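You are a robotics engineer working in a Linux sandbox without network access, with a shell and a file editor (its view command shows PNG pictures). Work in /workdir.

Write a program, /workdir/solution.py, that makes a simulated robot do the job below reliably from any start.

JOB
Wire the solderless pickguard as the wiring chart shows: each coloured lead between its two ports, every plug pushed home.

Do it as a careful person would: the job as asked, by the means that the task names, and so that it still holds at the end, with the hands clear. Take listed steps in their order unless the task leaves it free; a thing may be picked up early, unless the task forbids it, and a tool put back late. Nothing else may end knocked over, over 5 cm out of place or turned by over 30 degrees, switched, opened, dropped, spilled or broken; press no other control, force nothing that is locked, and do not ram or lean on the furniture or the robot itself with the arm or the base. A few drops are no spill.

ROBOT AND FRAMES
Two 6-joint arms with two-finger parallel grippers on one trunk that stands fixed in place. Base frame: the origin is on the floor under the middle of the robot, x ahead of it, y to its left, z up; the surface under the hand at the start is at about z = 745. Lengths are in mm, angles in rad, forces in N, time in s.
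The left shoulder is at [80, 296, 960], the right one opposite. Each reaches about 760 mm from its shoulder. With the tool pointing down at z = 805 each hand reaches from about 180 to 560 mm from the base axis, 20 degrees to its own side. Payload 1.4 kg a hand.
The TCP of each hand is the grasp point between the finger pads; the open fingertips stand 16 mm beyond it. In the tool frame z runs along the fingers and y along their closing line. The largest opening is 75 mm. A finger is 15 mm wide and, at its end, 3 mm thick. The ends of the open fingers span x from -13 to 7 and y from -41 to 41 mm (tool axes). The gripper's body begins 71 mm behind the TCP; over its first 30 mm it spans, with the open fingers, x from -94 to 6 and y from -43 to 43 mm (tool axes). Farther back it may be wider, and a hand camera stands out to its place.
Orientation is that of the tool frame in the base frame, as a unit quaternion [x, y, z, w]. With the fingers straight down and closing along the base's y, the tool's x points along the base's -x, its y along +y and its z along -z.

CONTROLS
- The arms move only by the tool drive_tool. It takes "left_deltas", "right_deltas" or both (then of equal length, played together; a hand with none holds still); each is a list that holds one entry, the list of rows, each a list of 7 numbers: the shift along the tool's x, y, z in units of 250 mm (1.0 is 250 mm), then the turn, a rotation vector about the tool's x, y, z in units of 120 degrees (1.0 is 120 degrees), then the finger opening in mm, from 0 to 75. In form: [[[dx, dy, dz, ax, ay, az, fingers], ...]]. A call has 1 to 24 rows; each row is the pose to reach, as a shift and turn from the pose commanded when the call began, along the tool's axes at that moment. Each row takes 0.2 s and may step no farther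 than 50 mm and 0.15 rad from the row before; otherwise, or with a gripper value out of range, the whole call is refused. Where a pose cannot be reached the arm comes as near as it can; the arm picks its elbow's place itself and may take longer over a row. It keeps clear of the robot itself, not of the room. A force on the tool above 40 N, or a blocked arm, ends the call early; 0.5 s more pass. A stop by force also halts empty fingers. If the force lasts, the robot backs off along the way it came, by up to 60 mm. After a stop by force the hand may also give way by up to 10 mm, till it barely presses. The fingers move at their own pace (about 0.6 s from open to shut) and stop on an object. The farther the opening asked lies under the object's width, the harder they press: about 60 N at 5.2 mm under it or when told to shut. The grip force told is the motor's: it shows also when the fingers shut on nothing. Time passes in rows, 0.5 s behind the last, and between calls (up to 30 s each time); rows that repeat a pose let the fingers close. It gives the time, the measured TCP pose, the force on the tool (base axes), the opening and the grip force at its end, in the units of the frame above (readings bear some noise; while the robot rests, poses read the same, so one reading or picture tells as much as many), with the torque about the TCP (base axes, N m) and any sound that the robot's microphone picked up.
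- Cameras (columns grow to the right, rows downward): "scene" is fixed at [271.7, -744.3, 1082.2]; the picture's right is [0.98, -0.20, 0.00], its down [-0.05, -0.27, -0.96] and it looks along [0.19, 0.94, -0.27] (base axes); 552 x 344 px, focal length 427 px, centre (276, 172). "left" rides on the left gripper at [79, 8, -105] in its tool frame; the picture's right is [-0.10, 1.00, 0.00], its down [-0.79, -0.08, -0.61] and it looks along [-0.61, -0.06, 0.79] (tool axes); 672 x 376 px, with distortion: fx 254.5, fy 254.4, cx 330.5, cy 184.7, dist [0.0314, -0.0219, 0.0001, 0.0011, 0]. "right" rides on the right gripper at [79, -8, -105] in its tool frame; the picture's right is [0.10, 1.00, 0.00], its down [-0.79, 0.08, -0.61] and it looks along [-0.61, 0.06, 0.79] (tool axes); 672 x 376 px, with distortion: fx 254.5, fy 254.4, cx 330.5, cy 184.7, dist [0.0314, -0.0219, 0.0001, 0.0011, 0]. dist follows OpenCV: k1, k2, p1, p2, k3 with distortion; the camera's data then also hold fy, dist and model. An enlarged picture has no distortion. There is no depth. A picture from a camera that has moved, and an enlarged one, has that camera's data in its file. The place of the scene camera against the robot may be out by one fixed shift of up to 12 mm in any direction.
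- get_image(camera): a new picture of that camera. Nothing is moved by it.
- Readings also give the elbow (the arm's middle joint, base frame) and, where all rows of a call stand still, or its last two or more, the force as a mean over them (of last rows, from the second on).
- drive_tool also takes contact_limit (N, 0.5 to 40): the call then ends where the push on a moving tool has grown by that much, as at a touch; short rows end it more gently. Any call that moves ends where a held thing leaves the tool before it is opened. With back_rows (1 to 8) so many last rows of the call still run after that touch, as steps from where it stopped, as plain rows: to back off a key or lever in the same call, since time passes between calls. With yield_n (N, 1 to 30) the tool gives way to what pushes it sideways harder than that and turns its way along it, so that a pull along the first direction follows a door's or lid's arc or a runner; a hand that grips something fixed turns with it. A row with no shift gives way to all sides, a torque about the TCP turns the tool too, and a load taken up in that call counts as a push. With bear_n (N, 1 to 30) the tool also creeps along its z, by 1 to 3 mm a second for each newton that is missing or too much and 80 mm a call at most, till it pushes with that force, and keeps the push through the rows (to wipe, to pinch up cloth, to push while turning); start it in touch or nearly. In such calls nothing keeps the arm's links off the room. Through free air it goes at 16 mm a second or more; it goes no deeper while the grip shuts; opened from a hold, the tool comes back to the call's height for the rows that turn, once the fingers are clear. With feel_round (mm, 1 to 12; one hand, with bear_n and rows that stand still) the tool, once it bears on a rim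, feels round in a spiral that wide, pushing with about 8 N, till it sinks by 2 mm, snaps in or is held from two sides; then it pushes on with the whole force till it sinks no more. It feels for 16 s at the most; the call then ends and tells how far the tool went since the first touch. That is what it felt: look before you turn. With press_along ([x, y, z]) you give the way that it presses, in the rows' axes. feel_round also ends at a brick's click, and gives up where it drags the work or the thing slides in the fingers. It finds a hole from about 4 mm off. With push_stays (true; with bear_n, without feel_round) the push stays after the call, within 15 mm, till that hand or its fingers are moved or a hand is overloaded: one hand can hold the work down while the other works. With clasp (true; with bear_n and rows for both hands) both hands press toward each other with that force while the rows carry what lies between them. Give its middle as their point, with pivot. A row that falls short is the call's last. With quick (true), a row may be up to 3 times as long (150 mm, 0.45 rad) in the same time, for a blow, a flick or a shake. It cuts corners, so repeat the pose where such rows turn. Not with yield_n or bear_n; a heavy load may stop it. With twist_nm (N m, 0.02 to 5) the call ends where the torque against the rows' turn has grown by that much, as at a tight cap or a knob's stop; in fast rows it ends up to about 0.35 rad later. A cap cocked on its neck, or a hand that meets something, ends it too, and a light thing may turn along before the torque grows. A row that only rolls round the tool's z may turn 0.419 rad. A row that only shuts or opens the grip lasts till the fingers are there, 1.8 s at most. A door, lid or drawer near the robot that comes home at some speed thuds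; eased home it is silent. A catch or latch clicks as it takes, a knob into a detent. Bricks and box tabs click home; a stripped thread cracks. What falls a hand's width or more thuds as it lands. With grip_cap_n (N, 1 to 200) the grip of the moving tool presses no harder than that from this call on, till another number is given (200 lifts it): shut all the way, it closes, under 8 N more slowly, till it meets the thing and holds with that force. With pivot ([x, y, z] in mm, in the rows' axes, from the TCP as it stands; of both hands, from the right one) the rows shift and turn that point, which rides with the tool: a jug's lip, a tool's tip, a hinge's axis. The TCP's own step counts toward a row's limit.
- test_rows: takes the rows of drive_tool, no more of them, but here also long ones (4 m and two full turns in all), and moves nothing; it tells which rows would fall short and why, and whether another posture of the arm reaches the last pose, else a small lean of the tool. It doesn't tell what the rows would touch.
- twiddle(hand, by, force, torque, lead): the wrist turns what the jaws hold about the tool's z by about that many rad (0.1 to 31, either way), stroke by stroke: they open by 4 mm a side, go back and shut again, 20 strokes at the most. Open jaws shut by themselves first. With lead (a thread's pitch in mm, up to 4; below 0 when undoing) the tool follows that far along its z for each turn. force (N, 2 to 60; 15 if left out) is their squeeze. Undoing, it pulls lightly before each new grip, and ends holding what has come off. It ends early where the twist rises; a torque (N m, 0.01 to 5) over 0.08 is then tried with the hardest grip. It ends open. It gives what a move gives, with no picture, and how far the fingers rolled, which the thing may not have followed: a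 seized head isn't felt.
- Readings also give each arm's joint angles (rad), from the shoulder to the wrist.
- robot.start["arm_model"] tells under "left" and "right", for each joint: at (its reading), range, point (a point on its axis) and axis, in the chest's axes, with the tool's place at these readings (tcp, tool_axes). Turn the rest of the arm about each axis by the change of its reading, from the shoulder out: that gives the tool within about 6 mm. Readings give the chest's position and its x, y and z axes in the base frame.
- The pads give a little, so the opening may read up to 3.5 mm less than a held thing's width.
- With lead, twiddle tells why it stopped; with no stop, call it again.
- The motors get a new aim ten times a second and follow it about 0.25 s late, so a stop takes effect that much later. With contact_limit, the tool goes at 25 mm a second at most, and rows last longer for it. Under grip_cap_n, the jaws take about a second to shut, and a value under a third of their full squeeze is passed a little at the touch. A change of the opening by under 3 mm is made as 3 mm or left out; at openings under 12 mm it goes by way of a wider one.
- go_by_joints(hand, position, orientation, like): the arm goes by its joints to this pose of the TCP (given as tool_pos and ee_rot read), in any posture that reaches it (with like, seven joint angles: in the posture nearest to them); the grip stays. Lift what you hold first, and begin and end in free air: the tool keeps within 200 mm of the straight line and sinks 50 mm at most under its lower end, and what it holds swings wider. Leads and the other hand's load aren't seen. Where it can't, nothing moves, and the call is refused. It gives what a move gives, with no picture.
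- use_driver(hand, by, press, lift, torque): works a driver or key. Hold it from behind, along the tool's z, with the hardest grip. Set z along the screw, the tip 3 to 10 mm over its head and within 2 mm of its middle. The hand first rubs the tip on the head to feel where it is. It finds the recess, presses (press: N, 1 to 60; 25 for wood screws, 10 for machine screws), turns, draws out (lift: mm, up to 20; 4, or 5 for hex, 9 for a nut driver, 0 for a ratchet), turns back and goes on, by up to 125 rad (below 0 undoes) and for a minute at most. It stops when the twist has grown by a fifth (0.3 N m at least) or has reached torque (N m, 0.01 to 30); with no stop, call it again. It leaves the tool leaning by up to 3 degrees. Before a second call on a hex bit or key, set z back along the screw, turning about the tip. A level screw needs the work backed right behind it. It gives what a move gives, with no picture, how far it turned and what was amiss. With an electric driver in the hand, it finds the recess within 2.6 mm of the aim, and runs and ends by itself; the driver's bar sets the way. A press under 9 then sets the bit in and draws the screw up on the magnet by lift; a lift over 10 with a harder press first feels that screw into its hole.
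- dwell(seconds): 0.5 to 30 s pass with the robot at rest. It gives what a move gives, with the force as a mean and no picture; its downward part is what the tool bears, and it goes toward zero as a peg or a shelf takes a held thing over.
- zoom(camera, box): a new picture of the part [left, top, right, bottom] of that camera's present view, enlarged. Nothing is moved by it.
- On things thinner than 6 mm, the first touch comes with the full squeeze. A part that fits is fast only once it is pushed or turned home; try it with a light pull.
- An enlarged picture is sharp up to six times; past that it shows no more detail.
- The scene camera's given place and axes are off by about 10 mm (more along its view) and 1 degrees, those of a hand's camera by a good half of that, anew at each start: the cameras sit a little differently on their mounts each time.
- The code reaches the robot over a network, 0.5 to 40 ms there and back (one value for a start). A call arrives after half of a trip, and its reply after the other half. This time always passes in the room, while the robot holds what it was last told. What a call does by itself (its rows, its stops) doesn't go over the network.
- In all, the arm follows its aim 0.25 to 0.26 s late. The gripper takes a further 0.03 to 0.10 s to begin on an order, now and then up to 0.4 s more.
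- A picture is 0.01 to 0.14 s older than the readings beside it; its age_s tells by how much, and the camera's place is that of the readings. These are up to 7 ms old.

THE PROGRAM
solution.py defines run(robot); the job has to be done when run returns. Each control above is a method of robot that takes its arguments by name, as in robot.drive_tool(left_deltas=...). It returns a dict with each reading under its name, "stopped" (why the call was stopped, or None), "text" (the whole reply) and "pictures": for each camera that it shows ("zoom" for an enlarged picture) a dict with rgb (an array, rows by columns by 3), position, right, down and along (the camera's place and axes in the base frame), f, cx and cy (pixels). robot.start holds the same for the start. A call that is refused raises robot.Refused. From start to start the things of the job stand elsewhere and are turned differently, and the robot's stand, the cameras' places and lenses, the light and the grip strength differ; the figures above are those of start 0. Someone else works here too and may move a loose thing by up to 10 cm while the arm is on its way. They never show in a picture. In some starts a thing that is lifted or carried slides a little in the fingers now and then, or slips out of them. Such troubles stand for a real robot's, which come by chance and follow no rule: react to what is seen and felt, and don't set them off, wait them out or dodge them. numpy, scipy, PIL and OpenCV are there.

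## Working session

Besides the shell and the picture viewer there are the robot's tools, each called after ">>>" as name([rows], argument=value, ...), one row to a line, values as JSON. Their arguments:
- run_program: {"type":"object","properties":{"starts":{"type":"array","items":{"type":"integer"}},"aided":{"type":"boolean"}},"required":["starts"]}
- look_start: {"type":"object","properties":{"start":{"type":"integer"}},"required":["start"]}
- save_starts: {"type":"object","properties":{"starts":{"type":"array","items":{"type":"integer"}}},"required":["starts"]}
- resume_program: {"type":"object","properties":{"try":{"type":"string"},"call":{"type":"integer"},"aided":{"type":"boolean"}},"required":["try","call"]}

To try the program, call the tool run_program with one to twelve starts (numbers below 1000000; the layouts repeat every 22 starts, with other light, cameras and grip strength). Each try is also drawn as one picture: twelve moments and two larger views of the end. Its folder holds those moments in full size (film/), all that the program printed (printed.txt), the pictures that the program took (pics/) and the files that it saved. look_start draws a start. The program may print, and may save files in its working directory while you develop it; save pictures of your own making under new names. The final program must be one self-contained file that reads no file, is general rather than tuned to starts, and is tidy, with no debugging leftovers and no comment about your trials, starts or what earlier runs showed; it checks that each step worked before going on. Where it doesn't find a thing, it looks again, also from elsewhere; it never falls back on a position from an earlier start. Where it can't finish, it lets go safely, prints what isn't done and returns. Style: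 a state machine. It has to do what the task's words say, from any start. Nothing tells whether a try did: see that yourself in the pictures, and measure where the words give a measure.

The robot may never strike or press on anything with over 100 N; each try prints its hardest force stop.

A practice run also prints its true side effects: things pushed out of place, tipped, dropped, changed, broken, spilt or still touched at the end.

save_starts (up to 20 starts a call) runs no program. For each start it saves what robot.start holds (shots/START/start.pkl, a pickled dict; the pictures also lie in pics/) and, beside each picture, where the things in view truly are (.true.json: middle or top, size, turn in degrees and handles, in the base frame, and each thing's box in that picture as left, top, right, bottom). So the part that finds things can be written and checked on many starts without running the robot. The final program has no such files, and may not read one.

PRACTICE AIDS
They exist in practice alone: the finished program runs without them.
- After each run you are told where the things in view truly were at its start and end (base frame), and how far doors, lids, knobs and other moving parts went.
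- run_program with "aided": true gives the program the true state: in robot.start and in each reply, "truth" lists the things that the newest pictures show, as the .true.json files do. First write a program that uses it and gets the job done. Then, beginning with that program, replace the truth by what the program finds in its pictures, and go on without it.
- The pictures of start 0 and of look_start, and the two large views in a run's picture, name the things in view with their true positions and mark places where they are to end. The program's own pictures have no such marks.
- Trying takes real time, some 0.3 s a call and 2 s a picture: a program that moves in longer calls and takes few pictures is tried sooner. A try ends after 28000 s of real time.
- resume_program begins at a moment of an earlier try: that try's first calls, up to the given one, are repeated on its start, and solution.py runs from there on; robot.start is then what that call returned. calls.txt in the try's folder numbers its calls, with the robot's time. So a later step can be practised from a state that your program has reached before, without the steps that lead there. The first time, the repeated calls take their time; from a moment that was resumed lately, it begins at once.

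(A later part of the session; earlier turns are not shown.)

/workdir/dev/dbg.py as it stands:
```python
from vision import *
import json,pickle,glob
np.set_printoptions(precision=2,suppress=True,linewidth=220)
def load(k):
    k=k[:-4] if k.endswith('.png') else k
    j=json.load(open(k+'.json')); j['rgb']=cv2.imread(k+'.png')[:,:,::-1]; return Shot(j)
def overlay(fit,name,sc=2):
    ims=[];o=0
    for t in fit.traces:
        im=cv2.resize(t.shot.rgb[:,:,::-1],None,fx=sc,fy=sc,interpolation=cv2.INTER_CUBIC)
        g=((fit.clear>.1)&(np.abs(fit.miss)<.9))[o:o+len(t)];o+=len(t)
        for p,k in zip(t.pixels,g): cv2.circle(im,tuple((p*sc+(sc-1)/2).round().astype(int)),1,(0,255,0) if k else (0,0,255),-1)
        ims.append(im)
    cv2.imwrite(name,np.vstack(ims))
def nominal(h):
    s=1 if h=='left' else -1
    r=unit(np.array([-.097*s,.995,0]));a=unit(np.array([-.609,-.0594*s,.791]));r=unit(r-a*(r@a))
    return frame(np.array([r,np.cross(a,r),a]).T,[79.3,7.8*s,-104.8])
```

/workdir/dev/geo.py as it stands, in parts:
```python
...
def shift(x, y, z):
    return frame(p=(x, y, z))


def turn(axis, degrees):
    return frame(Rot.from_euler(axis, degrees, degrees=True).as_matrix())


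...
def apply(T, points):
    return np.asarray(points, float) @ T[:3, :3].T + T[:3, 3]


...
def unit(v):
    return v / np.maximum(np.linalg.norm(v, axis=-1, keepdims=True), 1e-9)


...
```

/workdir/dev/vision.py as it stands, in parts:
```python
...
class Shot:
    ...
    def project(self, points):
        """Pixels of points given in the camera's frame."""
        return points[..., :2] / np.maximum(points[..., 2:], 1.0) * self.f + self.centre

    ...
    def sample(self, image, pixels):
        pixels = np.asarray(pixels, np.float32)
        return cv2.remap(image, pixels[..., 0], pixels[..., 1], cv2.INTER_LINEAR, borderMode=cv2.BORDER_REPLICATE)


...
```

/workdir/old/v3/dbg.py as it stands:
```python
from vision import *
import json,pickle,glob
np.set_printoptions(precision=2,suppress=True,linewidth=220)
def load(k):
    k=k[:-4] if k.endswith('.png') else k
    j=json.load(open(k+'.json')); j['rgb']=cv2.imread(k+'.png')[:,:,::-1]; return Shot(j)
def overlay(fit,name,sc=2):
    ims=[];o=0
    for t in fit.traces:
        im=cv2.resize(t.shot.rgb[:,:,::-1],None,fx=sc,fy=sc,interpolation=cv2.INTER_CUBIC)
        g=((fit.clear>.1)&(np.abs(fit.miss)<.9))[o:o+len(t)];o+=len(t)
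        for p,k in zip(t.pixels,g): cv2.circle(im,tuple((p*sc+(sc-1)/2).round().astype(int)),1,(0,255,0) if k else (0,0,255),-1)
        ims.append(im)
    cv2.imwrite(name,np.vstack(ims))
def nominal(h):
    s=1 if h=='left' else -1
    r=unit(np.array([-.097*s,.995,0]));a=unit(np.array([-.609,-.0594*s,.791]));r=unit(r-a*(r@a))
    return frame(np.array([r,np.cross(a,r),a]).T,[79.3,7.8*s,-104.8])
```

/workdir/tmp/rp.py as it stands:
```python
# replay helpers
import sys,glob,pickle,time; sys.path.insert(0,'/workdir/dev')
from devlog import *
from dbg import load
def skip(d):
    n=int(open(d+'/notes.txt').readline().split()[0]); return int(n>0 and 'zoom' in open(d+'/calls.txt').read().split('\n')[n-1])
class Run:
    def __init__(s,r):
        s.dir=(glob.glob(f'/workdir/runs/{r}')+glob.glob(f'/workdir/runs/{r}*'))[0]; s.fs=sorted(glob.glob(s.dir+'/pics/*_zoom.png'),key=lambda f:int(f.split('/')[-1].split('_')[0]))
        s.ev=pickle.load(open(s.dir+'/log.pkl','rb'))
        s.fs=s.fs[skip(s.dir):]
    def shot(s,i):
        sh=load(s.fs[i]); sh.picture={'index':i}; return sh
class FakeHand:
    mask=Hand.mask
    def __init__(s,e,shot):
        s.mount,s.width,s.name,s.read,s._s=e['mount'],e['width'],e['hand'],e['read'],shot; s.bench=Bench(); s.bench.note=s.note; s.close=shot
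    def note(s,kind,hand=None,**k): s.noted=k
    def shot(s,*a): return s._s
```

```bash
cd /workdir/tmp; cat > hp.py <<'EOF'
from rp import *
H=pickle.load(open('holds.pkl','rb'))
for d in H:
    for s in d['shots']: s.smooth=cv2.GaussianBlur(s.rgb.astype(np.float32),(0,0),0.7)
STEP=0.1
CORNERS=np.array([(1.6,0,-6.6),(4,0,1),(4.45,0,17),(-4,0,15.8)]); ROUND=np.array([-.4,-1,0,1])
def profiles(shot,mount,hold):
    eye=mount[:3,3]; middle=apply(hold,8*UP); sight=unit((middle-eye)*(1,0,1)); across=np.cross((0,1,0),sight)
    a=np.arange(-24,24,STEP); out=[]
    for ys in (np.arange(-2.4,2.5,.2),np.r_[-5.1:-4.1:.1,4.2:5.2:.1]):
        P=middle+a[:,None,None]*across+ys[None,:,None]*np.array([0,1,0])
        out.append(np.log(shot.sample(shot.smooth,shot.project(apply(inv(mount),P)))+12).mean(1))
    return a,out,middle,sight,across
def evidence(shot,mount,hold,E0=0.08):
    a,(c,s),middle,sight,across=profiles(shot,mount,hold)
    E=[np.linalg.norm(np.roll(p,3,0)-np.roll(p,-3,0),axis=1)/1.7 for p in (c,s)]
    return a,E,middle,sight,across
def search(shots,mount,hold,sa,st,lam=0.25,E0=0.1,ret=False):
    eye=mount[:3,3]; tilts=np.arange(-15,15.1,0.5); shifts=np.arange(-7,7.01,0.1); total=0
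    for shot in shots:
        a,E,middle,sight,across=evidence(shot,mount,hold)
        c,s=[e/(e+E0) for e in E]
        sg=np.sign(hold[0,0])*-1
        P=np.array([apply(shift(*middle)@turn('y',t)@shift(*-middle)@hold,CORNERS*(-sg,1,1)) for t in tilts])-eye
        D=(middle-eye)@sight; sgn=np.sign((P[0,3]-P[0,0])@across)
        at=(P@across+ROUND*sgn)/(P@sight)*D-(middle-eye)@across
        pos=at[:,None,:]+shifts[None,:,None]
        I=lambda v,k: np.interp(pos[...,k],a,v)
        sc=I(c,0)+I(s,1)+(I(c,2)+I(s,2))/2+I(s,3)
        # edges inside the faces
        def inner(v,k0,k1,m0,m1):
            cum=np.cumsum(v**2)*STEP
            return np.abs(np.interp(pos[...,k1]-m1*sgn,a,cum)-np.interp(pos[...,k0]+m0*sgn,a,cum))
        sc=sc-lam*(inner(c,0,2,.7,1.2)+inner(s,1,2,.9,1.2)+inner(s,2,3,1.0,.9))
        total=total+sc
    total=total/np.sqrt(len(shots))-0.12*((shifts/sa)**2+(tilts[:,None]/st)**2)
    i,j=np.unravel_index(total.argmax(),total.shape)
    new=shift(*(middle+across*shifts[j]))@turn('y',tilts[i])@shift(*-middle)@hold
    return new,shifts[j],tilts[i],total.max(),pos[i,j]
def nose_across(hold,ref,mount):
    eye=mount[:3,3]; n=apply(ref,-NOSE*UP); ac=np.cross((0,1,0),unit((n-eye)*(1,0,1))); return (apply(hold,-NOSE*UP)-n)@ac
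if __name__=='__main__':
    for k,d in enumerate(H):
        use=[s for s,w in zip(d['shots'],d['what']) if w!='sunk']
        J=search(use,d['mount'],d['prior'],1.5,4); L=f"{k:3d} {d['run'][9:]:2s} {d['hand'][0]} {d['kind']:5s} {d['colour']:6s} z{d['pics'][0]:<3d} tilt0 {np.degrees(d['prior'][0,2]):4.0f} joint({len(use)}) a {J[1]:4.1f} t {J[2]:4.1f} nose {nose_across(J[0],d['prior'],d['mount']):4.1f} sc {J[3]:.1f} |"
        for s in use[:3]:
            S=search([s],d['mount'],d['prior'],1.5,4); L+=f" {nose_across(S[0],J[0],d['mount']):4.1f}/{S[2]-J[2]:4.1f} ({S[3]:.1f})"
        print(L)
EOF
python hp.py
```

```text
  0 0  l rack  white  z11  tilt0  -12 joint(2) a -0.5 t  0.0 nose -0.5 sc 3.7 | -0.1/-0.5 (2.9)  0.0/ 0.0 (2.3)
  1 0  r catch white  z16  tilt0  -12 joint(2) a -0.1 t  0.5 nose -0.0 sc 2.9 |  0.0/ 0.0 (2.2)  0.0/-0.5 (2.0)
  2 0  l port  white  z37  tilt0  -12 joint(2) a -0.4 t -0.5 nose -0.5 sc 3.9 |  0.0/ 0.0 (2.6)  0.0/ 0.0 (2.9)
  3 0  l rack  yellow z50  tilt0  -12 joint(2) a -0.5 t -1.0 nose -0.7 sc 3.9 |  0.0/ 0.0 (2.9)  0.1/ 0.0 (2.7)
  4 0  r catch yellow z55  tilt0  -20 joint(2) a  0.1 t  1.0 nose  0.3 sc 3.6 | -0.2/-0.5 (2.8)  0.1/ 0.5 (2.4)
  5 0  l rack  red    z76  tilt0  -12 joint(2) a -0.1 t  0.0 nose -0.1 sc 4.1 |  0.4/ 1.5 (3.0) -0.2/-0.5 (3.0)
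  6 0  r catch red    z81  tilt0  -12 joint(2) a  0.2 t  0.0 nose  0.2 sc 4.2 | -0.1/ 0.0 (2.9)  0.0/ 0.0 (3.1)
  7 0  r rack  black  z102 tilt0  -12 joint(3) a -1.2 t -1.0 nose -1.4 sc 5.1 | -0.1/ 0.0 (3.1)  0.0/ 0.0 (2.9)  0.0/ 0.0 (2.8)
  8 0  l catch black  z106 tilt0  -20 joint(5) a -0.0 t  0.0 nose -0.0 sc 6.6 | -0.0/ 0.5 (3.0) -0.1/-0.5 (3.0) -0.1/-0.5 (3.0)
  9 0  r rack  orange z142 tilt0  -12 joint(3) a -0.6 t -1.0 nose -0.8 sc 5.0 |  0.0/ 0.0 (2.7)  0.1/ 0.5 (2.9)  0.0/ 0.0 (2.9)
 10 0  l catch orange z148 tilt0  -12 joint(2) a  0.1 t  0.0 nose  0.1 sc 4.1 |  0.0/ 0.0 (2.9) -0.1/-0.5 (3.0)
 11 0  r rack  purple z172 tilt0  -12 joint(5) a -0.5 t -0.5 nose -0.6 sc 3.3 | -0.1/ 0.0 (2.4)  0.0/ 0.0 (2.7) -0.2/-0.5 (1.1)
 12 0  l catch purple z177 tilt0  -12 joint(2) a -0.9 t  0.5 nose -0.8 sc 4.3 | -0.2/-0.5 (3.0)  0.0/ 0.0 (3.1)
 13 0  r rack  green  z238 tilt0  -12 joint(4) a -0.3 t -0.5 nose -0.4 sc 5.3 | -0.1/ 0.0 (2.4)  0.7/ 2.5 (2.8)  0.0/ 0.0 (2.9)
 14 0  l catch green  z243 tilt0  -12 joint(2) a  0.1 t  0.0 nose  0.1 sc 4.4 | -0.2/-0.5 (3.1)  0.0/ 0.0 (3.1)
 15 1  r rack  black  z11  tilt0  -12 joint(3) a -0.0 t -0.5 nose -0.1 sc 5.1 | -0.1/-0.5 (2.7)  0.0/ 0.0 (3.0)  0.2/ 0.5 (3.3)
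 16 1  l catch black  z15  tilt0  -18 joint(5) a  0.1 t -1.5 nose -0.2 sc 7.0 |  0.0/ 0.0 (3.1)  0.0/ 0.0 (3.1)  0.0/ 0.0 (3.1)
 17 1  r port  black  z126 tilt0  -12 joint(1) a -0.4 t -1.0 nose -0.6 sc 3.3 |  0.0/ 0.0 (3.3)
 18 3  l rack  white  z11  tilt0  -12 joint(3) a  0.4 t -1.5 nose  0.1 sc 4.6 |  0.1/ 1.0 (2.9)  0.1/ 0.5 (2.6)  0.5/ 2.0 (2.6)
 19 3  r catch white  z15  tilt0  -12 joint(2) a  0.2 t  0.0 nose  0.2 sc 3.2 | -0.2/-0.5 (2.5)  0.0/ 0.0 (2.1)
 20 3  l port  white  z39  tilt0  -12 joint(4) a -0.7 t -0.5 nose -0.8 sc 5.4 |  0.0/ 0.0 (2.3) -0.1/ 0.0 (2.6)  0.1/ 0.5 (2.9)
 21 3  l rack  yellow z61  tilt0  -12 joint(2) a -0.8 t -0.5 nose -0.9 sc 4.3 |  0.0/ 0.0 (3.0)  0.0/ 0.0 (3.0)
 22 3  r catch yellow z66  tilt0  -11 joint(2) a  0.1 t  0.0 nose  0.1 sc 4.1 |  0.0/ 0.0 (2.9)  0.1/ 0.0 (2.9)
 23 3  l port  yellow z86  tilt0  -12 joint(2) a -0.5 t  0.5 nose -0.4 sc 4.1 | -0.2/-0.5 (2.9)  0.0/ 0.0 (2.9)
 24 3  l rack  red    z99  tilt0  -12 joint(2) a -0.6 t -0.5 nose -0.7 sc 4.2 |  0.1/ 0.5 (3.0)  0.0/ 0.0 (3.0)
 25 3  r catch red    z103 tilt0  -16 joint(2) a -0.8 t  0.0 nose -0.8 sc 4.1 |  0.1/ 0.5 (3.0)  0.0/-0.5 (2.9)
 26 3  r rack  black  z124 tilt0  -12 joint(2) a -0.1 t -1.0 nose -0.3 sc 4.3 |  0.2/ 0.5 (3.2)  0.7/ 2.0 (3.0)
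 27 3  l catch black  z129 tilt0  -12 joint(2) a -1.0 t -0.5 nose -1.1 sc 4.5 |  0.0/ 0.0 (3.1)  0.0/ 0.0 (3.2)
 28 3  r port  black  z150 tilt0  -16 joint(3) a -1.5 t -0.5 nose -1.6 sc 5.2 |  0.0/ 0.0 (3.1)  0.1/ 0.5 (2.7)  0.0/ 0.0 (3.1)
 29 3  r rack  orange z164 tilt0  -12 joint(2) a -0.9 t -0.5 nose -1.0 sc 3.9 |  0.2/ 0.5 (2.7)  0.0/-0.5 (2.8)
 30 3  l catch orange z169 tilt0  -12 joint(2) a -0.5 t  0.0 nose -0.5 sc 4.2 |  0.0/ 0.0 (3.0)  0.0/ 0.0 (2.9)
 31 3  r rack  purple z189 tilt0  -12 joint(4) a -0.7 t  0.0 nose -0.7 sc 5.5 | -0.1/-1.0 (2.6)  0.0/-0.5 (2.9)  0.4/ 1.0 (2.9)
 32 3  l catch purple z195 tilt0  -12 joint(2) a -0.2 t  0.5 nose -0.1 sc 4.4 | -0.2/-0.5 (3.2)  0.0/ 0.0 (3.0)
 33 3  r rack  green  z244 tilt0  -12 joint(3) a -0.6 t -1.0 nose -0.8 sc 5.1 | -0.0/ 0.5 (2.5)  0.0/ 0.0 (3.1)  0.1/ 0.5 (3.1)
 34 3  l catch green  z248 tilt0  -12 joint(2) a -0.9 t  0.0 nose -0.9 sc 4.4 |  0.0/ 0.0 (3.1)  0.0/ 0.0 (3.1)
 35 3  l rack  blue   z270 tilt0  -12 joint(2) a -0.5 t -0.5 nose -0.6 sc 4.4 |  0.0/ 0.0 (3.1)  0.0/ 0.0 (3.1)
 36 3  r catch blue   z274 tilt0  -12 joint(3) a -0.0 t  0.5 nose  0.1 sc 5.1 | -0.0/ 0.5 (2.9) -0.1/-0.5 (3.0)  0.1/ 0.0 (3.1)
 37 4  r rack  black  z11  tilt0  -12 joint(2) a -0.1 t  0.0 nose -0.1 sc 4.5 |  0.1/ 0.5 (3.3) -0.1/-0.5 (3.2)
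 38 4  l catch black  z18  tilt0  -12 joint(5) a -0.4 t -0.5 nose -0.5 sc 7.3 | -0.1/ 0.0 (3.2)  0.0/ 0.0 (3.3)  0.0/ 0.0 (3.3)
 39 4  r port  black  z84  tilt0  -12 joint(2) a  0.1 t -0.5 nose -0.0 sc 4.4 |  0.4/ 1.5 (3.1)  0.1/ 0.5 (3.1)
 40 4  r port  black  z97  tilt0  -12 joint(3) a -0.3 t  0.0 nose -0.3 sc 5.0 |  0.0/-0.5 (3.1)  0.0/ 0.0 (2.8)  0.0/ 0.0 (2.8)
 41 4  r rack  orange z111 tilt0  -12 joint(5) a -0.3 t -0.5 nose -0.4 sc 6.6 |  0.0/ 0.0 (2.8)  0.0/ 0.0 (2.9) -0.1/-0.5 (3.0)
 42 4  l catch orange z131 tilt0  -11 joint(1) a -0.4 t  0.0 nose -0.4 sc 3.1 |  0.0/ 0.0 (3.1)
 43 5  r rack  black  z11  tilt0  -12 joint(2) a  0.6 t -1.0 nose  0.4 sc 4.4 | -0.1/ 0.0 (3.1)  0.1/ 0.5 (3.1)
 44 5  l catch black  z16  tilt0  -14 joint(3) a  0.3 t -1.5 nose  0.0 sc 5.0 |  0.2/ 1.5 (2.8)  0.1/ 0.5 (3.0)  0.1/ 0.5 (2.8)
 45 5  r port  black  z38  tilt0  -12 joint(2) a  0.1 t -1.0 nose -0.1 sc 4.1 |  0.0/ 0.0 (3.2)  0.5/ 2.0 (2.7)
 46 5  r port  black  z50  tilt0  -12 joint(2) a -0.5 t -0.5 nose -0.6 sc 3.9 | -0.1/-0.5 (3.2)  0.1/ 0.5 (2.4)
 47 5  r rack  orange z63  tilt0  -12 joint(3) a -0.1 t -1.0 nose -0.3 sc 4.6 | -0.1/ 0.0 (2.7)  0.0/ 0.0 (2.6)  0.0/ 0.0 (2.7)
 48 5  l catch orange z67  tilt0  -26 joint(2) a -0.3 t -1.5 nose -0.5 sc 3.7 |  0.0/ 0.0 (2.8)  0.1/ 0.0 (2.5)
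 49 5  r port  orange z94  tilt0  -12 joint(2) a -0.3 t -0.5 nose -0.4 sc 3.7 |  0.0/-0.5 (2.8)  0.0/ 0.0 (2.4)
 50 5  r rack  purple z106 tilt0  -12 joint(2) a -1.9 t -0.5 nose -2.0 sc 3.8 |  0.1/ 0.5 (2.8)  0.0/ 0.0 (2.4)
 51 5  l catch purple z114 tilt0  -18 joint(5) a -0.6 t  1.5 nose -0.3 sc 6.0 |  0.1/ 1.5 (2.6)  0.0/ 0.0 (2.8)  0.0/ 0.0 (2.7)
 52 5  r port  purple z186 tilt0  -12 joint(2) a  1.2 t -0.5 nose  1.1 sc 4.1 | -0.1/ 0.0 (2.8)  0.1/ 0.5 (3.0)
 53 5  r rack  green  z198 tilt0  -12 joint(2) a  0.3 t -0.5 nose  0.2 sc 4.0 |  0.1/ 0.5 (2.9)  0.1/ 0.0 (2.8)
 54 5  l catch green  z204 tilt0  -25 joint(5) a  0.3 t -2.0 nose -0.0 sc 5.6 |  0.1/ 1.0 (2.8)  0.1/ 0.0 (2.5)  0.0/-0.5 (2.5)
 55 5  l rack  white  z247 tilt0  -12 joint(3) a -0.5 t -1.0 nose -0.7 sc 4.2 |  0.0/ 0.0 (2.7)  0.1/ 0.5 (2.5)  0.3/ 1.5 (2.2)
 56 5  r catch white  z251 tilt0  -12 joint(2) a  0.1 t  0.5 nose  0.2 sc 2.9 |  0.0/ 0.0 (2.2)  0.0/ 0.0 (1.9)
 57 5  l rack  yellow z273 tilt0  -12 joint(3) a  0.1 t -1.5 nose -0.2 sc 5.1 | -0.0/ 0.5 (2.8)  0.0/ 0.0 (3.1)  0.0/ 0.0 (3.0)
 58 5  r catch yellow z277 tilt0  -12 joint(2) a -0.2 t  0.0 nose -0.2 sc 4.0 | -0.0/ 0.5 (2.8)  0.0/ 0.0 (2.9)
 59 5  l rack  red    z300 tilt0  -12 joint(4) a -0.6 t -0.5 nose -0.7 sc 5.8 |  0.0/ 0.0 (3.0) -0.1/-0.5 (2.9)  0.0/ 0.0 (2.8)
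 60 5  r catch red    z308 tilt0  -11 joint(2) a -0.6 t  0.0 nose -0.6 sc 4.2 | -0.0/ 0.5 (3.0) -0.1/-0.5 (2.9)
 61 5  l rack  blue   z334 tilt0  -12 joint(3) a -1.2 t -1.0 nose -1.4 sc 5.0 |  0.0/ 0.0 (2.5)  0.0/ 0.0 (3.0)  0.0/ 0.0 (3.0)
 62 5  r catch blue   z339 tilt0  -12 joint(3) a -1.1 t  0.0 nose -1.1 sc 5.0 | -0.0/ 0.5 (2.9)  0.0/-0.5 (2.8)  0.0/-0.5 (2.9)
 63 6  l rack  white  z12  tilt0  -12 joint(2) a -0.7 t -0.5 nose -0.8 sc 3.6 | -0.0/ 0.5 (2.9)  0.0/ 0.0 (2.2)
 64 6  r catch white  z18  tilt0  -11 joint(3) a -0.2 t  0.0 nose -0.2 sc 3.9 | -0.2/-0.5 (2.1)  0.0/-0.5 (2.2)  0.0/-0.5 (2.6)
 65 6  l port  white  z40  tilt0  -12 joint(2) a -0.5 t  0.0 nose -0.5 sc 3.3 | -0.1/-0.5 (2.4)  0.1/ 0.0 (2.4)
 66 6  l rack  yellow z52  tilt0  -12 joint(2) a -0.7 t -0.5 nose -0.8 sc 3.7 | -0.1/-0.5 (2.6)  0.1/ 0.0 (2.7)
 67 6  r catch yellow z57  tilt0  -20 joint(4) a -0.3 t -1.0 nose -0.5 sc 5.6 |  0.2/ 1.0 (2.8)  0.2/ 0.5 (2.7)  0.4/ 1.0 (2.8)
 68 6  l rack  red    z88  tilt0  -12 joint(1) a  1.8 t -3.0 nose  1.2 sc 2.4 |  0.0/ 0.0 (2.4)
 69 6  r rack  black  z106 tilt0  -12 joint(3) a -0.4 t -0.5 nose -0.5 sc 5.3 | -0.1/-0.5 (3.1)  0.1/ 0.0 (3.1) -0.1/-0.5 (3.1)
 70 6  l catch black  z110 tilt0  -19 joint(2) a -0.1 t  0.0 nose -0.1 sc 4.2 |  0.1/ 0.5 (3.0)  0.0/-0.5 (2.9)
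 71 6  r rack  orange z132 tilt0  -12 joint(2) a -1.6 t -1.0 nose -1.8 sc 3.9 |  0.0/ 0.0 (2.7)  0.1/ 0.0 (2.7)
 72 6  l catch orange z137 tilt0  -12 joint(2) a -0.4 t  0.0 nose -0.4 sc 4.0 | -0.1/ 0.0 (2.9)  0.1/ 0.5 (2.7)
 73 6  r rack  purple z159 tilt0  -12 joint(2) a -0.1 t -1.5 nose -0.4 sc 4.0 | -0.1/-0.5 (2.6)  0.2/ 0.5 (3.1)
 74 6  l catch purple z164 tilt0  -13 joint(2) a  0.1 t -1.0 nose -0.1 sc 4.1 |  0.0/ 0.0 (2.9)  0.1/ 0.5 (3.0)
 75 6  r rack  green  z184 tilt0  -12 joint(1) a -0.5 t -0.5 nose -0.6 sc 2.7 |  0.0/ 0.0 (2.7)
 76 6  l catch green  z188 tilt0  -13 joint(5) a  0.7 t -0.5 nose  0.6 sc 6.1 | -0.1/-0.5 (2.8)  0.1/ 0.5 (2.9)  0.1/ 0.5 (2.3)
 77 7  l rack  white  z12  tilt0  -12 joint(2) a -1.8 t -0.5 nose -1.9 sc 3.7 |  0.0/ 0.0 (2.8) -0.1/ 0.0 (2.3)
 78 7  r catch white  z17  tilt0  -12 joint(2) a -0.5 t -0.5 nose -0.6 sc 3.6 | -0.1/-0.5 (2.4)  0.1/ 0.5 (2.8)
 79 7  l port  white  z37  tilt0  -12 joint(2) a -0.0 t -0.5 nose -0.1 sc 3.4 |  0.0/ 0.0 (2.3)  0.1/ 0.5 (2.5)
 80 7  l rack  yellow z49  tilt0  -12 joint(2) a -0.7 t -1.0 nose -0.9 sc 4.0 |  0.0/ 0.0 (2.7)  0.1/ 0.5 (3.0)
 81 7  r catch yellow z53  tilt0  -12 joint(3) a -1.0 t  0.0 nose -1.0 sc 4.8 |  0.1/ 0.5 (2.7)  0.4/ 1.0 (2.9)  0.2/ 0.5 (2.8)
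 82 7  l port  yellow z76  tilt0  -12 joint(2) a -0.2 t  0.5 nose -0.1 sc 4.1 |  0.0/ 0.0 (2.9) -0.1/-0.5 (2.9)
 83 7  l rack  red    z89  tilt0  -12 joint(3) a -1.1 t -0.5 nose -1.2 sc 5.2 |  0.1/ 0.5 (3.0) -0.1/ 0.0 (2.9)  0.0/ 0.0 (3.0)
 84 7  r catch red    z94  tilt0  -16 joint(3) a -0.2 t  0.0 nose -0.2 sc 4.8 | -0.1/ 0.0 (2.8)  0.4/ 1.0 (2.9)  0.2/ 0.5 (3.0)
 85 7  r rack  black  z119 tilt0  -12 joint(2) a -0.8 t -0.5 nose -0.9 sc 4.3 |  0.0/ 0.0 (3.0)  0.1/ 0.5 (3.0)
 86 7  l catch black  z124 tilt0  -12 joint(5) a  0.5 t -0.5 nose  0.4 sc 7.1 | -0.1/-0.5 (3.0)  0.0/ 0.0 (3.2)  0.1/ 0.5 (3.3)
 87 7  r port  black  z217 tilt0  -16 joint(2) a  0.3 t -0.5 nose  0.2 sc 4.4 | -0.1/-0.5 (3.2)  0.0/ 0.0 (3.0)
 88 7  r rack  orange z230 tilt0  -12 joint(1) a -1.6 t  0.5 nose -1.5 sc 2.7 |  0.0/ 0.0 (2.7)
 89 13 l rack  white  z11  tilt0  -12 joint(2) a -0.8 t -0.5 nose -0.9 sc 3.8 |  0.0/ 0.0 (2.6)  0.1/ 0.5 (2.7)
 90 13 r catch white  z15  tilt0  -24 joint(2) a -0.3 t  1.0 nose -0.1 sc 3.1 | -0.2/-0.5 (2.0)  0.0/ 0.0 (2.6)
 91 13 l rack  yellow z35  tilt0  -12 joint(2) a -0.0 t -1.0 nose -0.2 sc 3.7 |  0.0/ 0.0 (2.4)  0.1/ 0.0 (2.9)
 92 13 r catch yellow z39  tilt0  -12 joint(2) a -0.1 t  0.0 nose -0.1 sc 4.0 |  0.0/ 0.0 (2.8) -0.0/-0.5 (2.9)
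 93 13 l rack  red    z59  tilt0  -12 joint(3) a -0.5 t -1.0 nose -0.7 sc 4.6 | -0.1/ 0.0 (2.6)  0.1/ 0.5 (2.7)  0.2/ 0.5 (2.9)
 94 13 r catch red    z65  tilt0  -12 joint(2) a -0.8 t  0.0 nose -0.8 sc 4.0 |  0.1/ 0.5 (2.7)  0.1/ 0.0 (3.0)
 95 13 r rack  black  z87  tilt0  -12 joint(2) a -2.1 t -2.0 nose -2.5 sc 3.5 | -0.0/-1.0 (2.1)  0.3/ 1.0 (2.9)
 96 13 l catch black  z91  tilt0  -21 joint(5) a -0.5 t -0.5 nose -0.6 sc 6.3 |  0.1/ 1.0 (2.9)  0.0/ 0.0 (3.0) -0.1/-0.5 (2.5)
 97 13 r rack  orange z119 tilt0  -12 joint(2) a -1.7 t  0.0 nose -1.7 sc 3.4 |  0.0/ 0.5 (2.0)  0.0/ 0.0 (2.7)
 98 13 l catch orange z124 tilt0  -12 joint(2) a  0.2 t  0.0 nose  0.2 sc 4.2 |  0.0/ 0.0 (3.0) -0.1/-0.5 (2.9)
 99 14 r rack  black  z12  tilt0  -12 joint(2) a  0.1 t -1.0 nose -0.1 sc 4.6 |  0.0/ 0.0 (3.2)  0.0/ 0.0 (3.2)
100 14 l catch black  z17  tilt0  -12 joint(3) a -0.1 t -1.0 nose -0.3 sc 5.4 | -0.1/-0.5 (3.1)  0.4/ 1.5 (3.1)  0.1/ 0.5 (3.1)
101 14 r port  black  z41  tilt0  -12 joint(2) a  0.4 t -1.0 nose  0.2 sc 4.5 | -0.1/-0.5 (3.1)  0.0/ 0.0 (3.2)
102 14 r port  black  z55  tilt0  -12 joint(5) a -2.1 t  1.5 nose -1.8 sc 5.3 | -0.3/-1.5 (2.1)  0.4/ 0.5 (2.2)  0.0/ 0.0 (2.5)
103 14 r rack  orange z140 tilt0  -12 joint(2) a -0.4 t -1.0 nose -0.6 sc 3.9 |  0.0/ 0.0 (2.7)  0.2/ 0.5 (2.9)
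104 14 l catch orange z146 tilt0  -20 joint(2) a  0.5 t  0.5 nose  0.6 sc 3.9 | -0.1/-0.5 (3.0)  0.0/ 0.0 (2.6)
105 14 r port  orange z166 tilt0  -12 joint(2) a -0.1 t -0.5 nose -0.2 sc 4.0 |  0.0/ 0.0 (2.9) -0.2/-0.5 (2.7)
106 14 r rack  purple z179 tilt0  -12 joint(2) a -0.9 t  0.0 nose -0.9 sc 3.9 | -0.1/-0.5 (2.8)  0.0/ 0.0 (2.7)
107 14 l catch purple z185 tilt0  -22 joint(5) a  0.1 t -0.5 nose  0.0 sc 6.3 |  0.0/ 0.0 (2.8)  0.0/ 0.0 (2.9)  0.0/ 0.0 (2.5)
108 15 r rack  black  z11  tilt0  -12 joint(3) a -0.3 t -0.5 nose -0.4 sc 4.9 | -0.1/-1.5 (2.5)  0.0/ 0.0 (3.0)  0.1/ 0.0 (3.2)
109 15 l catch black  z16  tilt0  -12 joint(4) a -1.3 t -0.5 nose -1.4 sc 5.9 |  0.2/ 1.0 (2.7)  0.0/ 0.0 (3.0)  0.0/ 0.0 (2.9)
110 15 r port  black  z44  tilt0  -12 joint(2) a  0.4 t -1.0 nose  0.2 sc 4.5 |  0.0/ 0.0 (3.2)  0.0/ 0.0 (3.2)
111 15 r rack  orange z58  tilt0  -12 joint(2) a -0.2 t  0.0 nose -0.2 sc 4.0 |  0.0/ 0.0 (2.7) -0.1/-0.5 (3.0)
112 15 l catch orange z63  tilt0  -19 joint(2) a  0.3 t  0.5 nose  0.4 sc 3.9 | -0.2/-0.5 (2.9)  0.2/ 0.5 (2.9)
113 15 r rack  purple z85  tilt0  -12 joint(2) a -0.8 t -0.5 nose -0.9 sc 3.9 |  0.0/ 0.0 (2.5)  0.1/ 0.5 (2.9)
114 15 l catch purple z92  tilt0  -12 joint(3) a  0.2 t -0.5 nose  0.1 sc 5.2 | -0.1/-0.5 (2.9)  0.0/ 0.0 (3.0)  0.1/ 0.5 (3.1)
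115 15 r rack  green  z114 tilt0  -12 joint(2) a -0.5 t -0.5 nose -0.6 sc 4.0 |  0.0/ 0.0 (2.7)  0.5/ 1.5 (3.0)
116 15 l catch green  z118 tilt0  -12 joint(2) a  0.2 t -0.5 nose  0.1 sc 4.2 |  0.0/ 0.0 (2.9)  0.1/ 0.5 (3.1)
117 15 l rack  white  z138 tilt0  -12 joint(2) a -0.0 t -1.0 nose -0.2 sc 2.8 |  0.1/ 0.0 (2.1) -0.0/ 0.5 (1.9)
118 15 r catch white  z143 tilt0  -12 joint(2) a -0.2 t -1.0 nose -0.4 sc 3.2 |  0.0/ 0.0 (2.2)  0.1/ 1.0 (2.4)
119 15 l rack  yellow z163 tilt0  -12 joint(2) a -1.3 t -0.5 nose -1.4 sc 3.6 | -0.2/-0.5 (2.4)  0.1/ 0.0 (2.7)
120 15 r catch yellow z170 tilt0  -12 joint(3) a -0.4 t -0.5 nose -0.5 sc 5.0 |  0.1/ 0.5 (2.9) -0.1/-0.5 (2.9)  0.1/ 0.5 (2.9)
121 15 l rack  red    z196 tilt0  -12 joint(2) a -1.3 t  0.0 nose -1.3 sc 3.7 | -0.1/-0.5 (2.5)  0.2/ 0.5 (2.8)
122 15 r catch red    z202 tilt0  -12 joint(2) a  0.1 t  0.0 nose  0.1 sc 4.2 |  0.0/ 0.5 (2.9) -0.1/-0.5 (3.0)
123 15 l rack  blue   z223 tilt0  -12 joint(3) a -1.4 t -1.0 nose -1.6 sc 4.9 |  0.0/ 0.0 (2.5)  0.2/ 0.5 (2.9)  0.2/ 0.5 (2.9)
124 15 r catch blue   z229 tilt0  -12 joint(2) a -0.1 t  0.5 nose -0.0 sc 4.2 |  0.0/ 0.0 (2.9)  0.0/-0.5 (3.1)
125 17 r rack  black  z11  tilt0  -12 joint(4) a -0.2 t  0.0 nose -0.2 sc 5.7 | -0.2/-2.0 (2.4)  0.1/ 0.0 (3.1) -0.1/-0.5 (2.9)
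126 17 l catch black  z16  tilt0  -23 joint(2) a  0.3 t  1.0 nose  0.5 sc 4.2 |  0.0/ 0.0 (3.2)  0.1/ 0.0 (2.8)
127 17 r rack  orange z51  tilt0  -12 joint(5) a -0.7 t -0.5 nose -0.8 sc 5.7 | -0.2/-0.5 (2.2) -0.2/-1.5 (2.9)  0.0/ 0.0 (2.7)
128 17 l catch orange z56  tilt0  -12 joint(2) a -1.5 t  0.0 nose -1.5 sc 3.9 | -0.1/ 0.0 (2.8)  0.1/ 0.5 (2.7)
129 17 r rack  purple z109 tilt0  -12 joint(5) a -0.3 t  0.5 nose -0.2 sc 5.8 | -0.4/-1.5 (2.2)  0.5/ 1.5 (2.6) -0.1/-0.5 (3.1)
130 17 l catch purple z113 tilt0  -12 joint(2) a -0.7 t -0.5 nose -0.8 sc 4.1 | -0.1/-0.5 (2.8)  0.1/ 0.5 (3.0)
131 17 r rack  green  z152 tilt0  -12 joint(5) a  0.2 t -0.5 nose  0.1 sc 6.5 | -0.2/-0.5 (2.3)  0.0/ 0.5 (3.0)  0.0/ 0.5 (3.0)
132 17 l catch green  z156 tilt0  -12 joint(2) a -0.0 t -0.5 nose -0.1 sc 4.2 |  0.0/ 0.0 (2.9)  0.1/ 0.5 (3.1)
133 17 l rack  white  z192 tilt0  -12 joint(1) a -0.1 t -0.5 nose -0.2 sc 2.3 |  0.0/ 0.0 (2.3)
134 19 l rack  white  z11  tilt0  -12 joint(2) a -0.3 t  0.0 nose -0.3 sc 3.4 |  0.0/-0.5 (2.5) -0.1/-1.0 (2.2)
135 19 r catch white  z15  tilt0  -20 joint(2) a -0.2 t  0.5 nose -0.1 sc 2.9 |  0.0/ 0.0 (1.8)  0.0/ 0.0 (2.4)
136 19 l port  white  z37  tilt0  -12 joint(2) a -0.9 t  0.5 nose -0.8 sc 3.3 | -0.1/-0.5 (2.7)  0.1/ 0.0 (2.0)
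137 19 l rack  yellow z49  tilt0  -12 joint(2) a -1.3 t -0.5 nose -1.4 sc 3.9 | -0.1/ 0.0 (2.8)  0.0/ 0.0 (2.8)
138 19 r catch yellow z54  tilt0  -12 joint(2) a  0.1 t  0.0 nose  0.1 sc 4.1 |  0.0/ 0.0 (2.8)  0.0/-0.5 (3.0)
139 19 l port  yellow z76  tilt0  -12 joint(2) a -0.2 t -1.0 nose -0.4 sc 3.7 |  0.0/ 0.0 (2.8)  0.1/ 0.5 (2.5)
140 19 l rack  red    z88  tilt0  -12 joint(2) a -0.4 t -0.5 nose -0.5 sc 4.1 |  0.0/ 0.0 (2.8)  0.0/ 0.0 (3.0)
141 19 r catch red    z94  tilt0  -20 joint(2) a  0.5 t  0.0 nose  0.5 sc 3.9 | -0.1/ 0.0 (2.9)  0.1/ 0.0 (2.7)
142 19 r rack  black  z115 tilt0  -12 joint(2) a -0.0 t -0.5 nose -0.1 sc 4.4 |  0.2/ 1.0 (3.1)  0.0/ 0.0 (3.2)
143 19 l catch black  z119 tilt0  -20 joint(4) a -0.1 t  1.0 nose  0.1 sc 5.7 | -0.2/-0.5 (3.1) -0.3/-1.5 (3.0)  0.1/ 0.0 (2.9)
144 19 r rack  orange z143 tilt0  -12 joint(2) a -1.2 t -0.5 nose -1.3 sc 4.0 |  0.0/ 0.0 (2.7)  0.1/ 0.0 (2.9)
145 19 l catch orange z149 tilt0  -12 joint(2) a -0.1 t  0.0 nose -0.1 sc 4.0 |  0.0/ 0.0 (2.8) -0.1/-0.5 (2.9)
146 19 r rack  purple z169 tilt0  -12 joint(2) a -0.6 t -0.5 nose -0.7 sc 4.0 |  0.5/ 2.0 (2.8)  0.2/ 0.5 (3.1)
147 19 l catch purple z174 tilt0  -12 joint(2) a  0.2 t -0.5 nose  0.1 sc 4.2 |  0.0/ 0.0 (2.9)  0.0/ 0.0 (3.1)
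148 19 r rack  green  z194 tilt0  -12 joint(2) a -1.5 t -0.5 nose -1.6 sc 4.2 |  0.0/ 0.0 (2.9)  0.0/ 0.0 (2.9)
149 19 l catch green  z198 tilt0  -12 joint(2) a -0.1 t -0.5 nose -0.2 sc 4.1 | -0.1/-0.5 (2.9) -0.0/ 0.5 (3.0)
150 19 l rack  blue   z219 tilt0  -12 joint(4) a -1.3 t -0.5 nose -1.4 sc 5.7 |  0.4/ 1.0 (2.9) -0.2/-1.0 (2.8) -0.1/-0.5 (2.8)
151 19 r catch blue   z224 tilt0  -12 joint(2) a -0.3 t -0.5 nose -0.4 sc 4.0 | -0.2/-1.0 (2.7)  0.1/ 0.5 (3.0)
```

```bash
cd /workdir/tmp; cat > hp2.py <<'EOF'
from hp import *
rng=np.random.default_rng(0)
for lam in (0.25,0.5,1.0):
  for sa,st in((1.5,3),(3,4),(3,8)):
    res=Counter(); bad=[]
    for k,d in enumerate(H):
        use=[s for s,w in zip(d['shots'],d['what']) if w!='sunk']
        J=search(use,d['mount'],d['prior'],1.5,4)[0]
        for i,s in enumerate(use[:2]):
            for mode in('still','slid'):
                p=J if mode=='still' else J@shift(0,0,rng.choice([-1,1])*rng.uniform(2,6))@shift(0,0,10)@turn('y',rng.uniform(-6,6))@shift(0,0,-10)
                S=search([s],d['mount'],p,sa,st,lam); e=abs(nose_across(S[0],J,d['mount']))
                res[mode,e>0.9]+=1
                if e>.9 and mode=='still': bad.append((k,i,round(e,1)))
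    print(lam,sa,st,dict(res),bad)
EOF
time python hp2.py
cat > hp3.py <<'EOF'
from hp import *
runs={}
rows=[]
for d in H:
    R=runs.setdefault(d['run'],Run(d['run']))
    use=[s for s,w in zip(d['shots'],d['what']) if w!='sunk']; J,a,t,_,_=search(use,d['mount'],d['prior'],1.5,4)
    for k,e in enumerate(R.ev):
        if e['kind']=='push' and e['snapped'] and e['hand']==d['hand']:
            f=R.ev[k+1]
            if f['kind']=='fix' and f['pics'][-1] in d['pics']:
                pose=f['camera']@inv(f['mount']); n=apply(pose@J,-NOSE*UP); hole=min(PORTS,key=lambda p:np.linalg.norm(HOLES[p]-n)); n=n-HOLES[hole]
                s=d['shots'][d['pics'].index(f['pics'][-1])]; a2=search([s],d['mount'],J,1.5,1)[1]
                rows.append((d['kind'],int(d['run'][9:]),d['hand'][0],a,a2,*n,np.degrees((pose@J)[0,2])))
for kind in('rack','port','catch'):
    A=np.array([r[3:] for r in rows if r[0]==kind]); print(kind,len(A),'mean',A.mean(0),'sd',A.std(0),'slope x,z on a',np.polyfit(A[:,0],A[:,2],1),np.polyfit(A[:,0],A[:,4],1))
for st in sorted({r[1] for r in rows}):
    for h in 'lr':
        A=np.array([r[3:] for r in rows if r[1]==st and r[2]==h])
        if len(A): print(st,h,len(A),A.mean(0),A.std(0))
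EOF
python hp3.py
```

```text
0.25 1.5 3 {('still', np.False_): 298, ('slid', np.False_): 273, ('slid', np.True_): 25} []
0.25 3 4 {('still', np.False_): 297, ('slid', np.False_): 282, ('slid', np.True_): 16, ('still', np.True_): 1} [(102, 0, np.float64(1.1))]
0.25 3 8 {('still', np.False_): 295, ('slid', np.False_): 283, ('slid', np.True_): 15, ('still', np.True_): 3} [(65, 1, np.float64(2.3)), (102, 0, np.float64(1.1)), (117, 1, np.float64(2.0))]
0.5 1.5 3 {('still', np.False_): 298, ('slid', np.False_): 264, ('slid', np.True_): 34} []
0.5 3 4 {('still', np.False_): 296, ('slid', np.False_): 264, ('slid', np.True_): 34, ('still', np.True_): 2} [(65, 1, np.float64(2.1)), (117, 1, np.float64(1.9))]
0.5 3 8 {('still', np.False_): 286, ('slid', np.True_): 36, ('slid', np.False_): 262, ('still', np.True_): 12} [(1, 1, np.float64(2.5)), (49, 1, np.float64(2.2)), (56, 1, np.float64(2.5)), (65, 1, np.float64(2.3)), (92, 1, np.float64(2.0)), (97, 0, np.float64(2.4)), (117, 1, np.float64(2.0)), (127, 0, np.float64(2.5)), (128, 1, np.float64(2.6)), (129, 0, np.float64(2.4)), (129, 1, np.float64(2.2)), (136, 1, np.float64(2.8))]
1.0 1.5 3 {('still', np.False_): 290, ('slid', np.False_): 232, ('slid', np.True_): 66, ('still', np.True_): 8} [(1, 1, np.float64(2.4)), (2, 1, np.float64(2.1)), (65, 1, np.float64(2.1)), (92, 1, np.float64(2.0)), (97, 0, np.float64(2.3)), (117, 1, np.float64(1.9)), (129, 1, np.float64(1.1)), (136, 1, np.float64(2.5))]
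1.0 3 4 {('still', np.False_): 271, ('slid', np.False_): 231, ('slid', np.True_): 67, ('still', np.True_): 27} [(1, 1, np.float64(2.4)), (2, 1, np.float64(2.1)), (3, 1, np.float64(2.1)), (19, 1, np.float64(2.6)), (41, 1, np.float64(2.0)), (46, 1, np.float64(2.3)), (49, 1, np.float64(2.2)), (56, 1, np.float64(2.4)), (58, 1, np.float64(2.4)), (63, 1, np.float64(2.3)), (64, 1, np.float64(2.5)), (65, 1, np.float64(2.1)), (68, 0, np.float64(1.9)), (78, 1, np.float64(1.8)), (79, 1, np.float64(2.3)), (92, 1, np.float64(2.0)), (97, 0, np.float64(2.3)), (117, 0, np.float64(2.1)), (117, 1, np.float64(2.0)), (118, 0, np.float64(2.0)), (118, 1, np.float64(1.9)), (127, 0, np.float64(2.5)), (128, 1, np.float64(2.5)), (129, 0, np.float64(2.4)), (129, 1, np.float64(2.1)), (136, 1, np.float64(2.6)), (139, 1, np.float64(2.3))]
1.0 3 8 {('still', np.False_): 217, ('slid', np.True_): 102, ('still', np.True_): 81, ('slid', np.False_): 196} [(0, 1, np.float64(2.2)), (1, 1, np.float64(2.5)), (2, 0, np.float64(2.0)), (2, 1, np.float64(2.5)), (3, 1, np.float64(2.1)), (5, 0, np.float64(2.2)), (5, 1, np.float64(2.3)), (10, 1, np.float64(2.3)), (13, 1, np.float64(2.6)), (19, 1, np.float64(2.9)), (20, 0, np.float64(2.1)), (20, 1, np.float64(2.2)), (21, 1, np.float64(2.3)), (22, 1, np.float64(2.6)), (23, 1, np.float64(2.5)), (41, 1, np.float64(2.2)), (46, 1, np.float64(2.5)), (49, 0, np.float64(2.4)), (49, 1, np.float64(2.2)), (56, 0, np.float64(2.5)), (56, 1, np.float64(2.5)), (58, 1, np.float64(2.5)), (60, 1, np.float64(2.6)), (61, 0, np.float64(3.1)), (63, 1, np.float64(2.3)), (64, 0, np.float64(2.9)), (64, 1, np.float64(2.7)), (65, 1, np.float64(2.2)), (68, 0, np.float64(1.9)), (72, 1, np.float64(2.4)), (77, 1, np.float64(2.8)), (78, 0, np.float64(2.0)), (78, 1, np.float64(2.1)), (79, 0, np.float64(2.7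)), (79, 1, np.float64(2.4)), (81, 0, np.float64(1.9)), (81, 1, np.float64(2.1)), (82, 0, np.float64(2.7)), (88, 0, np.float64(2.4)), (92, 0, np.float64(2.0)), (92, 1, np.float64(2.0)), (94, 0, np.float64(2.2)), (94, 1, np.float64(2.2)), (95, 0, np.float64(2.0)), (97, 0, np.float64(2.4)), (97, 1, np.float64(2.3)), (103, 1, np.float64(2.1)), (105, 0, np.float64(2.3)), (105, 1, np.float64(2.3)), (108, 0, np.float64(2.1)), (111, 1, np.float64(2.4)), (113, 0, np.float64(2.3)), (115, 0, np.float64(2.3)), (117, 0, np.float64(2.1)), (117, 1, np.float64(2.0)), (118, 0, np.float64(2.1)), (118, 1, np.float64(2.0)), (119, 0, np.float64(2.2)), (119, 1, np.float64(2.5)), (120, 0, np.float64(2.0)), (121, 0, np.float64(2.5)), (121, 1, np.float64(2.7)), (123, 0, np.float64(2.4)), (125, 0, np.float64(2.2)), (127, 0, np.float64(2.5)), (128, 1, np.float64(2.6)), (129, 0, np.float64(2.4)), (129, 1, np.float64(2.2)), (131, 0, np.float64(2.3)), (131, 1, np.float64(2.1)), (132, 0, np.float64(2.1)), (133, 0, np.float64(2.5)), (134, 1, np.float64(2.4)), (135, 0, np.float64(3.4)), (136, 0, np.float64(2.7)), (136, 1, np.float64(2.8)), (138, 1, np.float64(2.1)), (139, 0, np.float64(2.4)), (139, 1, np.float64(2.6)), (140, 1, np.float64(2.5)), (145, 1, np.float64(2.5))]
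rack 55 mean [-0.65  0.03  0.07 -0.06 -7.29  0.31] sd [0.6  0.09 0.47 0.1  0.49 0.94] slope x,z on a [0.24 0.23] [-0.2  -7.42]
port 18 mean [-0.16  0.03  0.13 -0.11 -7.13  0.35] sd [0.56 0.09 0.25 0.19 0.45 0.56] slope x,z on a [-0.    0.13] [-0.01 -7.13]
catch 52 mean [-0.22  0.02  0.18 -0.02 -7.24  0.3 ] sd [0.46 0.09 0.49 0.16 0.51 0.54] slope x,z on a [0.33 0.25] [-0.38 -7.33]
0 l 7 [-0.31 -0.01 -0.04 -0.05 -7.26  1.09] [0.34 0.06 0.26 0.1  0.29 0.63]
0 r 5 [-0.32  0.06  0.13 -0.04 -7.33  0.95] [0.52 0.08 0.26 0.13 0.19 0.56]
1 r 1 [-0.    0.1   0.44  0.07 -7.39 -1.83] [0. 0. 0. 0. 0. 0.]
3 l 9 [-0.51  0.01  0.24 -0.14 -7.23  0.03] [0.4  0.1  0.44 0.11 0.57 0.79]
3 r 8 [-0.45  0.01  0.13  0.06 -7.13  0.31] [0.56 0.06 0.45 0.08 0.43 0.89]
4 r 3 [-0.1  -0.07  0.23 -0.14 -7.37  0.26] [0.16 0.05 0.41 0.17 0.42 0.82]
5 l 6 [-0.37  0.05  0.39 -0.08 -7.37  0.4 ] [0.49 0.08 0.86 0.07 0.72 0.23]
5 r 12 [-0.2   0.06 -0.08 -0.07 -7.06  0.51] [0.76 0.1  0.44 0.22 0.62 0.5 ]
6 l 6 [-0.38  0.05  0.29 -0.11 -7.38  0.22] [0.3  0.13 0.5  0.12 0.46 0.67]
6 r 5 [-0.52  0.14  0.02  0.08 -6.89  0.41] [0.55 0.08 0.24 0.09 0.7  0.31]
7 l 5 [-0.76  0.02 -0.15 -0.05 -6.98  0.27] [0.65 0.04 0.24 0.13 0.29 0.47]
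7 r 5 [-0.44  0.04  0.34 -0.04 -7.29 -0.52] [0.46 0.05 0.37 0.08 0.42 1.12]
13 l 4 [-0.28  0.02 -0.06 -0.15 -7.22 -0.21] [0.4  0.04 0.34 0.1  0.25 1.1 ]
13 r 4 [-1.18  0.05 -0.11  0.02 -7.14  0.68] [0.78 0.11 0.22 0.14 0.61 0.28]
14 l 2 [ 0.2   0.05  0.88 -0.12 -7.79 -0.22] [0.3  0.05 0.25 0.1  0.27 0.24]
14 r 5 [-0.18 -0.    0.35 -0.15 -7.54  0.25] [0.44 0.06 0.14 0.05 0.27 0.28]
15 l 8 [-0.58  0.02  0.25 -0.12 -7.34  0.12] [0.75 0.08 0.46 0.13 0.51 0.58]
15 r 9 [-0.22  0.03  0.11  0.02 -7.34  0.34] [0.33 0.08 0.27 0.08 0.34 0.78]
17 l 4 [-0.48 -0.1  -0.15 -0.08 -7.2   0.44] [0.69 0.07 0.44 0.07 0.35 0.49]
19 l 9 [-0.49  0.07  0.06 -0.13 -7.19  0.31] [0.52 0.05 0.54 0.12 0.56 0.54]
19 r 8 [-0.4  -0.05  0.14  0.12 -7.32  0.41] [0.63 0.07 0.29 0.08 0.21 0.43]
real	0m30.073s
user	0m28.878s
sys	0m1.357s
```

```bash
cd /workdir/tmp; sed -i 's/for lam in (0.25,0.5,1.0)/for lam in (0,0.1,0.18)/; s/((1.5,3),(3,4),(3,8))/((1.5,3),(2,3),(3,3))/' hp2.py; python hp2.py | cut -c1-330
```

```text
0 1.5 3 {('still', np.False_): 297, ('slid', np.False_): 267, ('slid', np.True_): 31, ('still', np.True_): 1} [(102, 0, np.float64(1.1))]
0 2 3 {('still', np.False_): 297, ('slid', np.False_): 278, ('slid', np.True_): 20, ('still', np.True_): 1} [(102, 0, np.float64(1.1))]
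0 3 3 {('still', np.False_): 297, ('slid', np.False_): 271, ('slid', np.True_): 27, ('still', np.True_): 1} [(102, 0, np.float64(1.1))]
0.1 1.5 3 {('still', np.False_): 297, ('slid', np.False_): 276, ('slid', np.True_): 22, ('still', np.True_): 1} [(102, 0, np.float64(1.1))]
0.1 2 3 {('still', np.False_): 297, ('slid', np.False_): 268, ('slid', np.True_): 30, ('still', np.True_): 1} [(102, 0, np.float64(1.1))]
0.1 3 3 {('still', np.False_): 297, ('slid', np.True_): 25, ('slid', np.False_): 273, ('still', np.True_): 1} [(102, 0, np.float64(1.1))]
0.18 1.5 3 {('still', np.False_): 297, ('slid', np.False_): 270, ('slid', np.True_): 28, ('still', np.True_): 1} [(102, 0, np.float64(1.1))]
0.18 2 3 {('still', np.False_): 297, ('slid', np.False_): 282, ('slid', np.True_): 16, ('still', np.True_): 1} [(102, 0, np.float64(1.1))]
0.18 3 3 {('still', np.False_): 297, ('slid', np.False_): 274, ('slid', np.True_): 24, ('still', np.True_): 1} [(102, 0, np.float64(1.1))]
```

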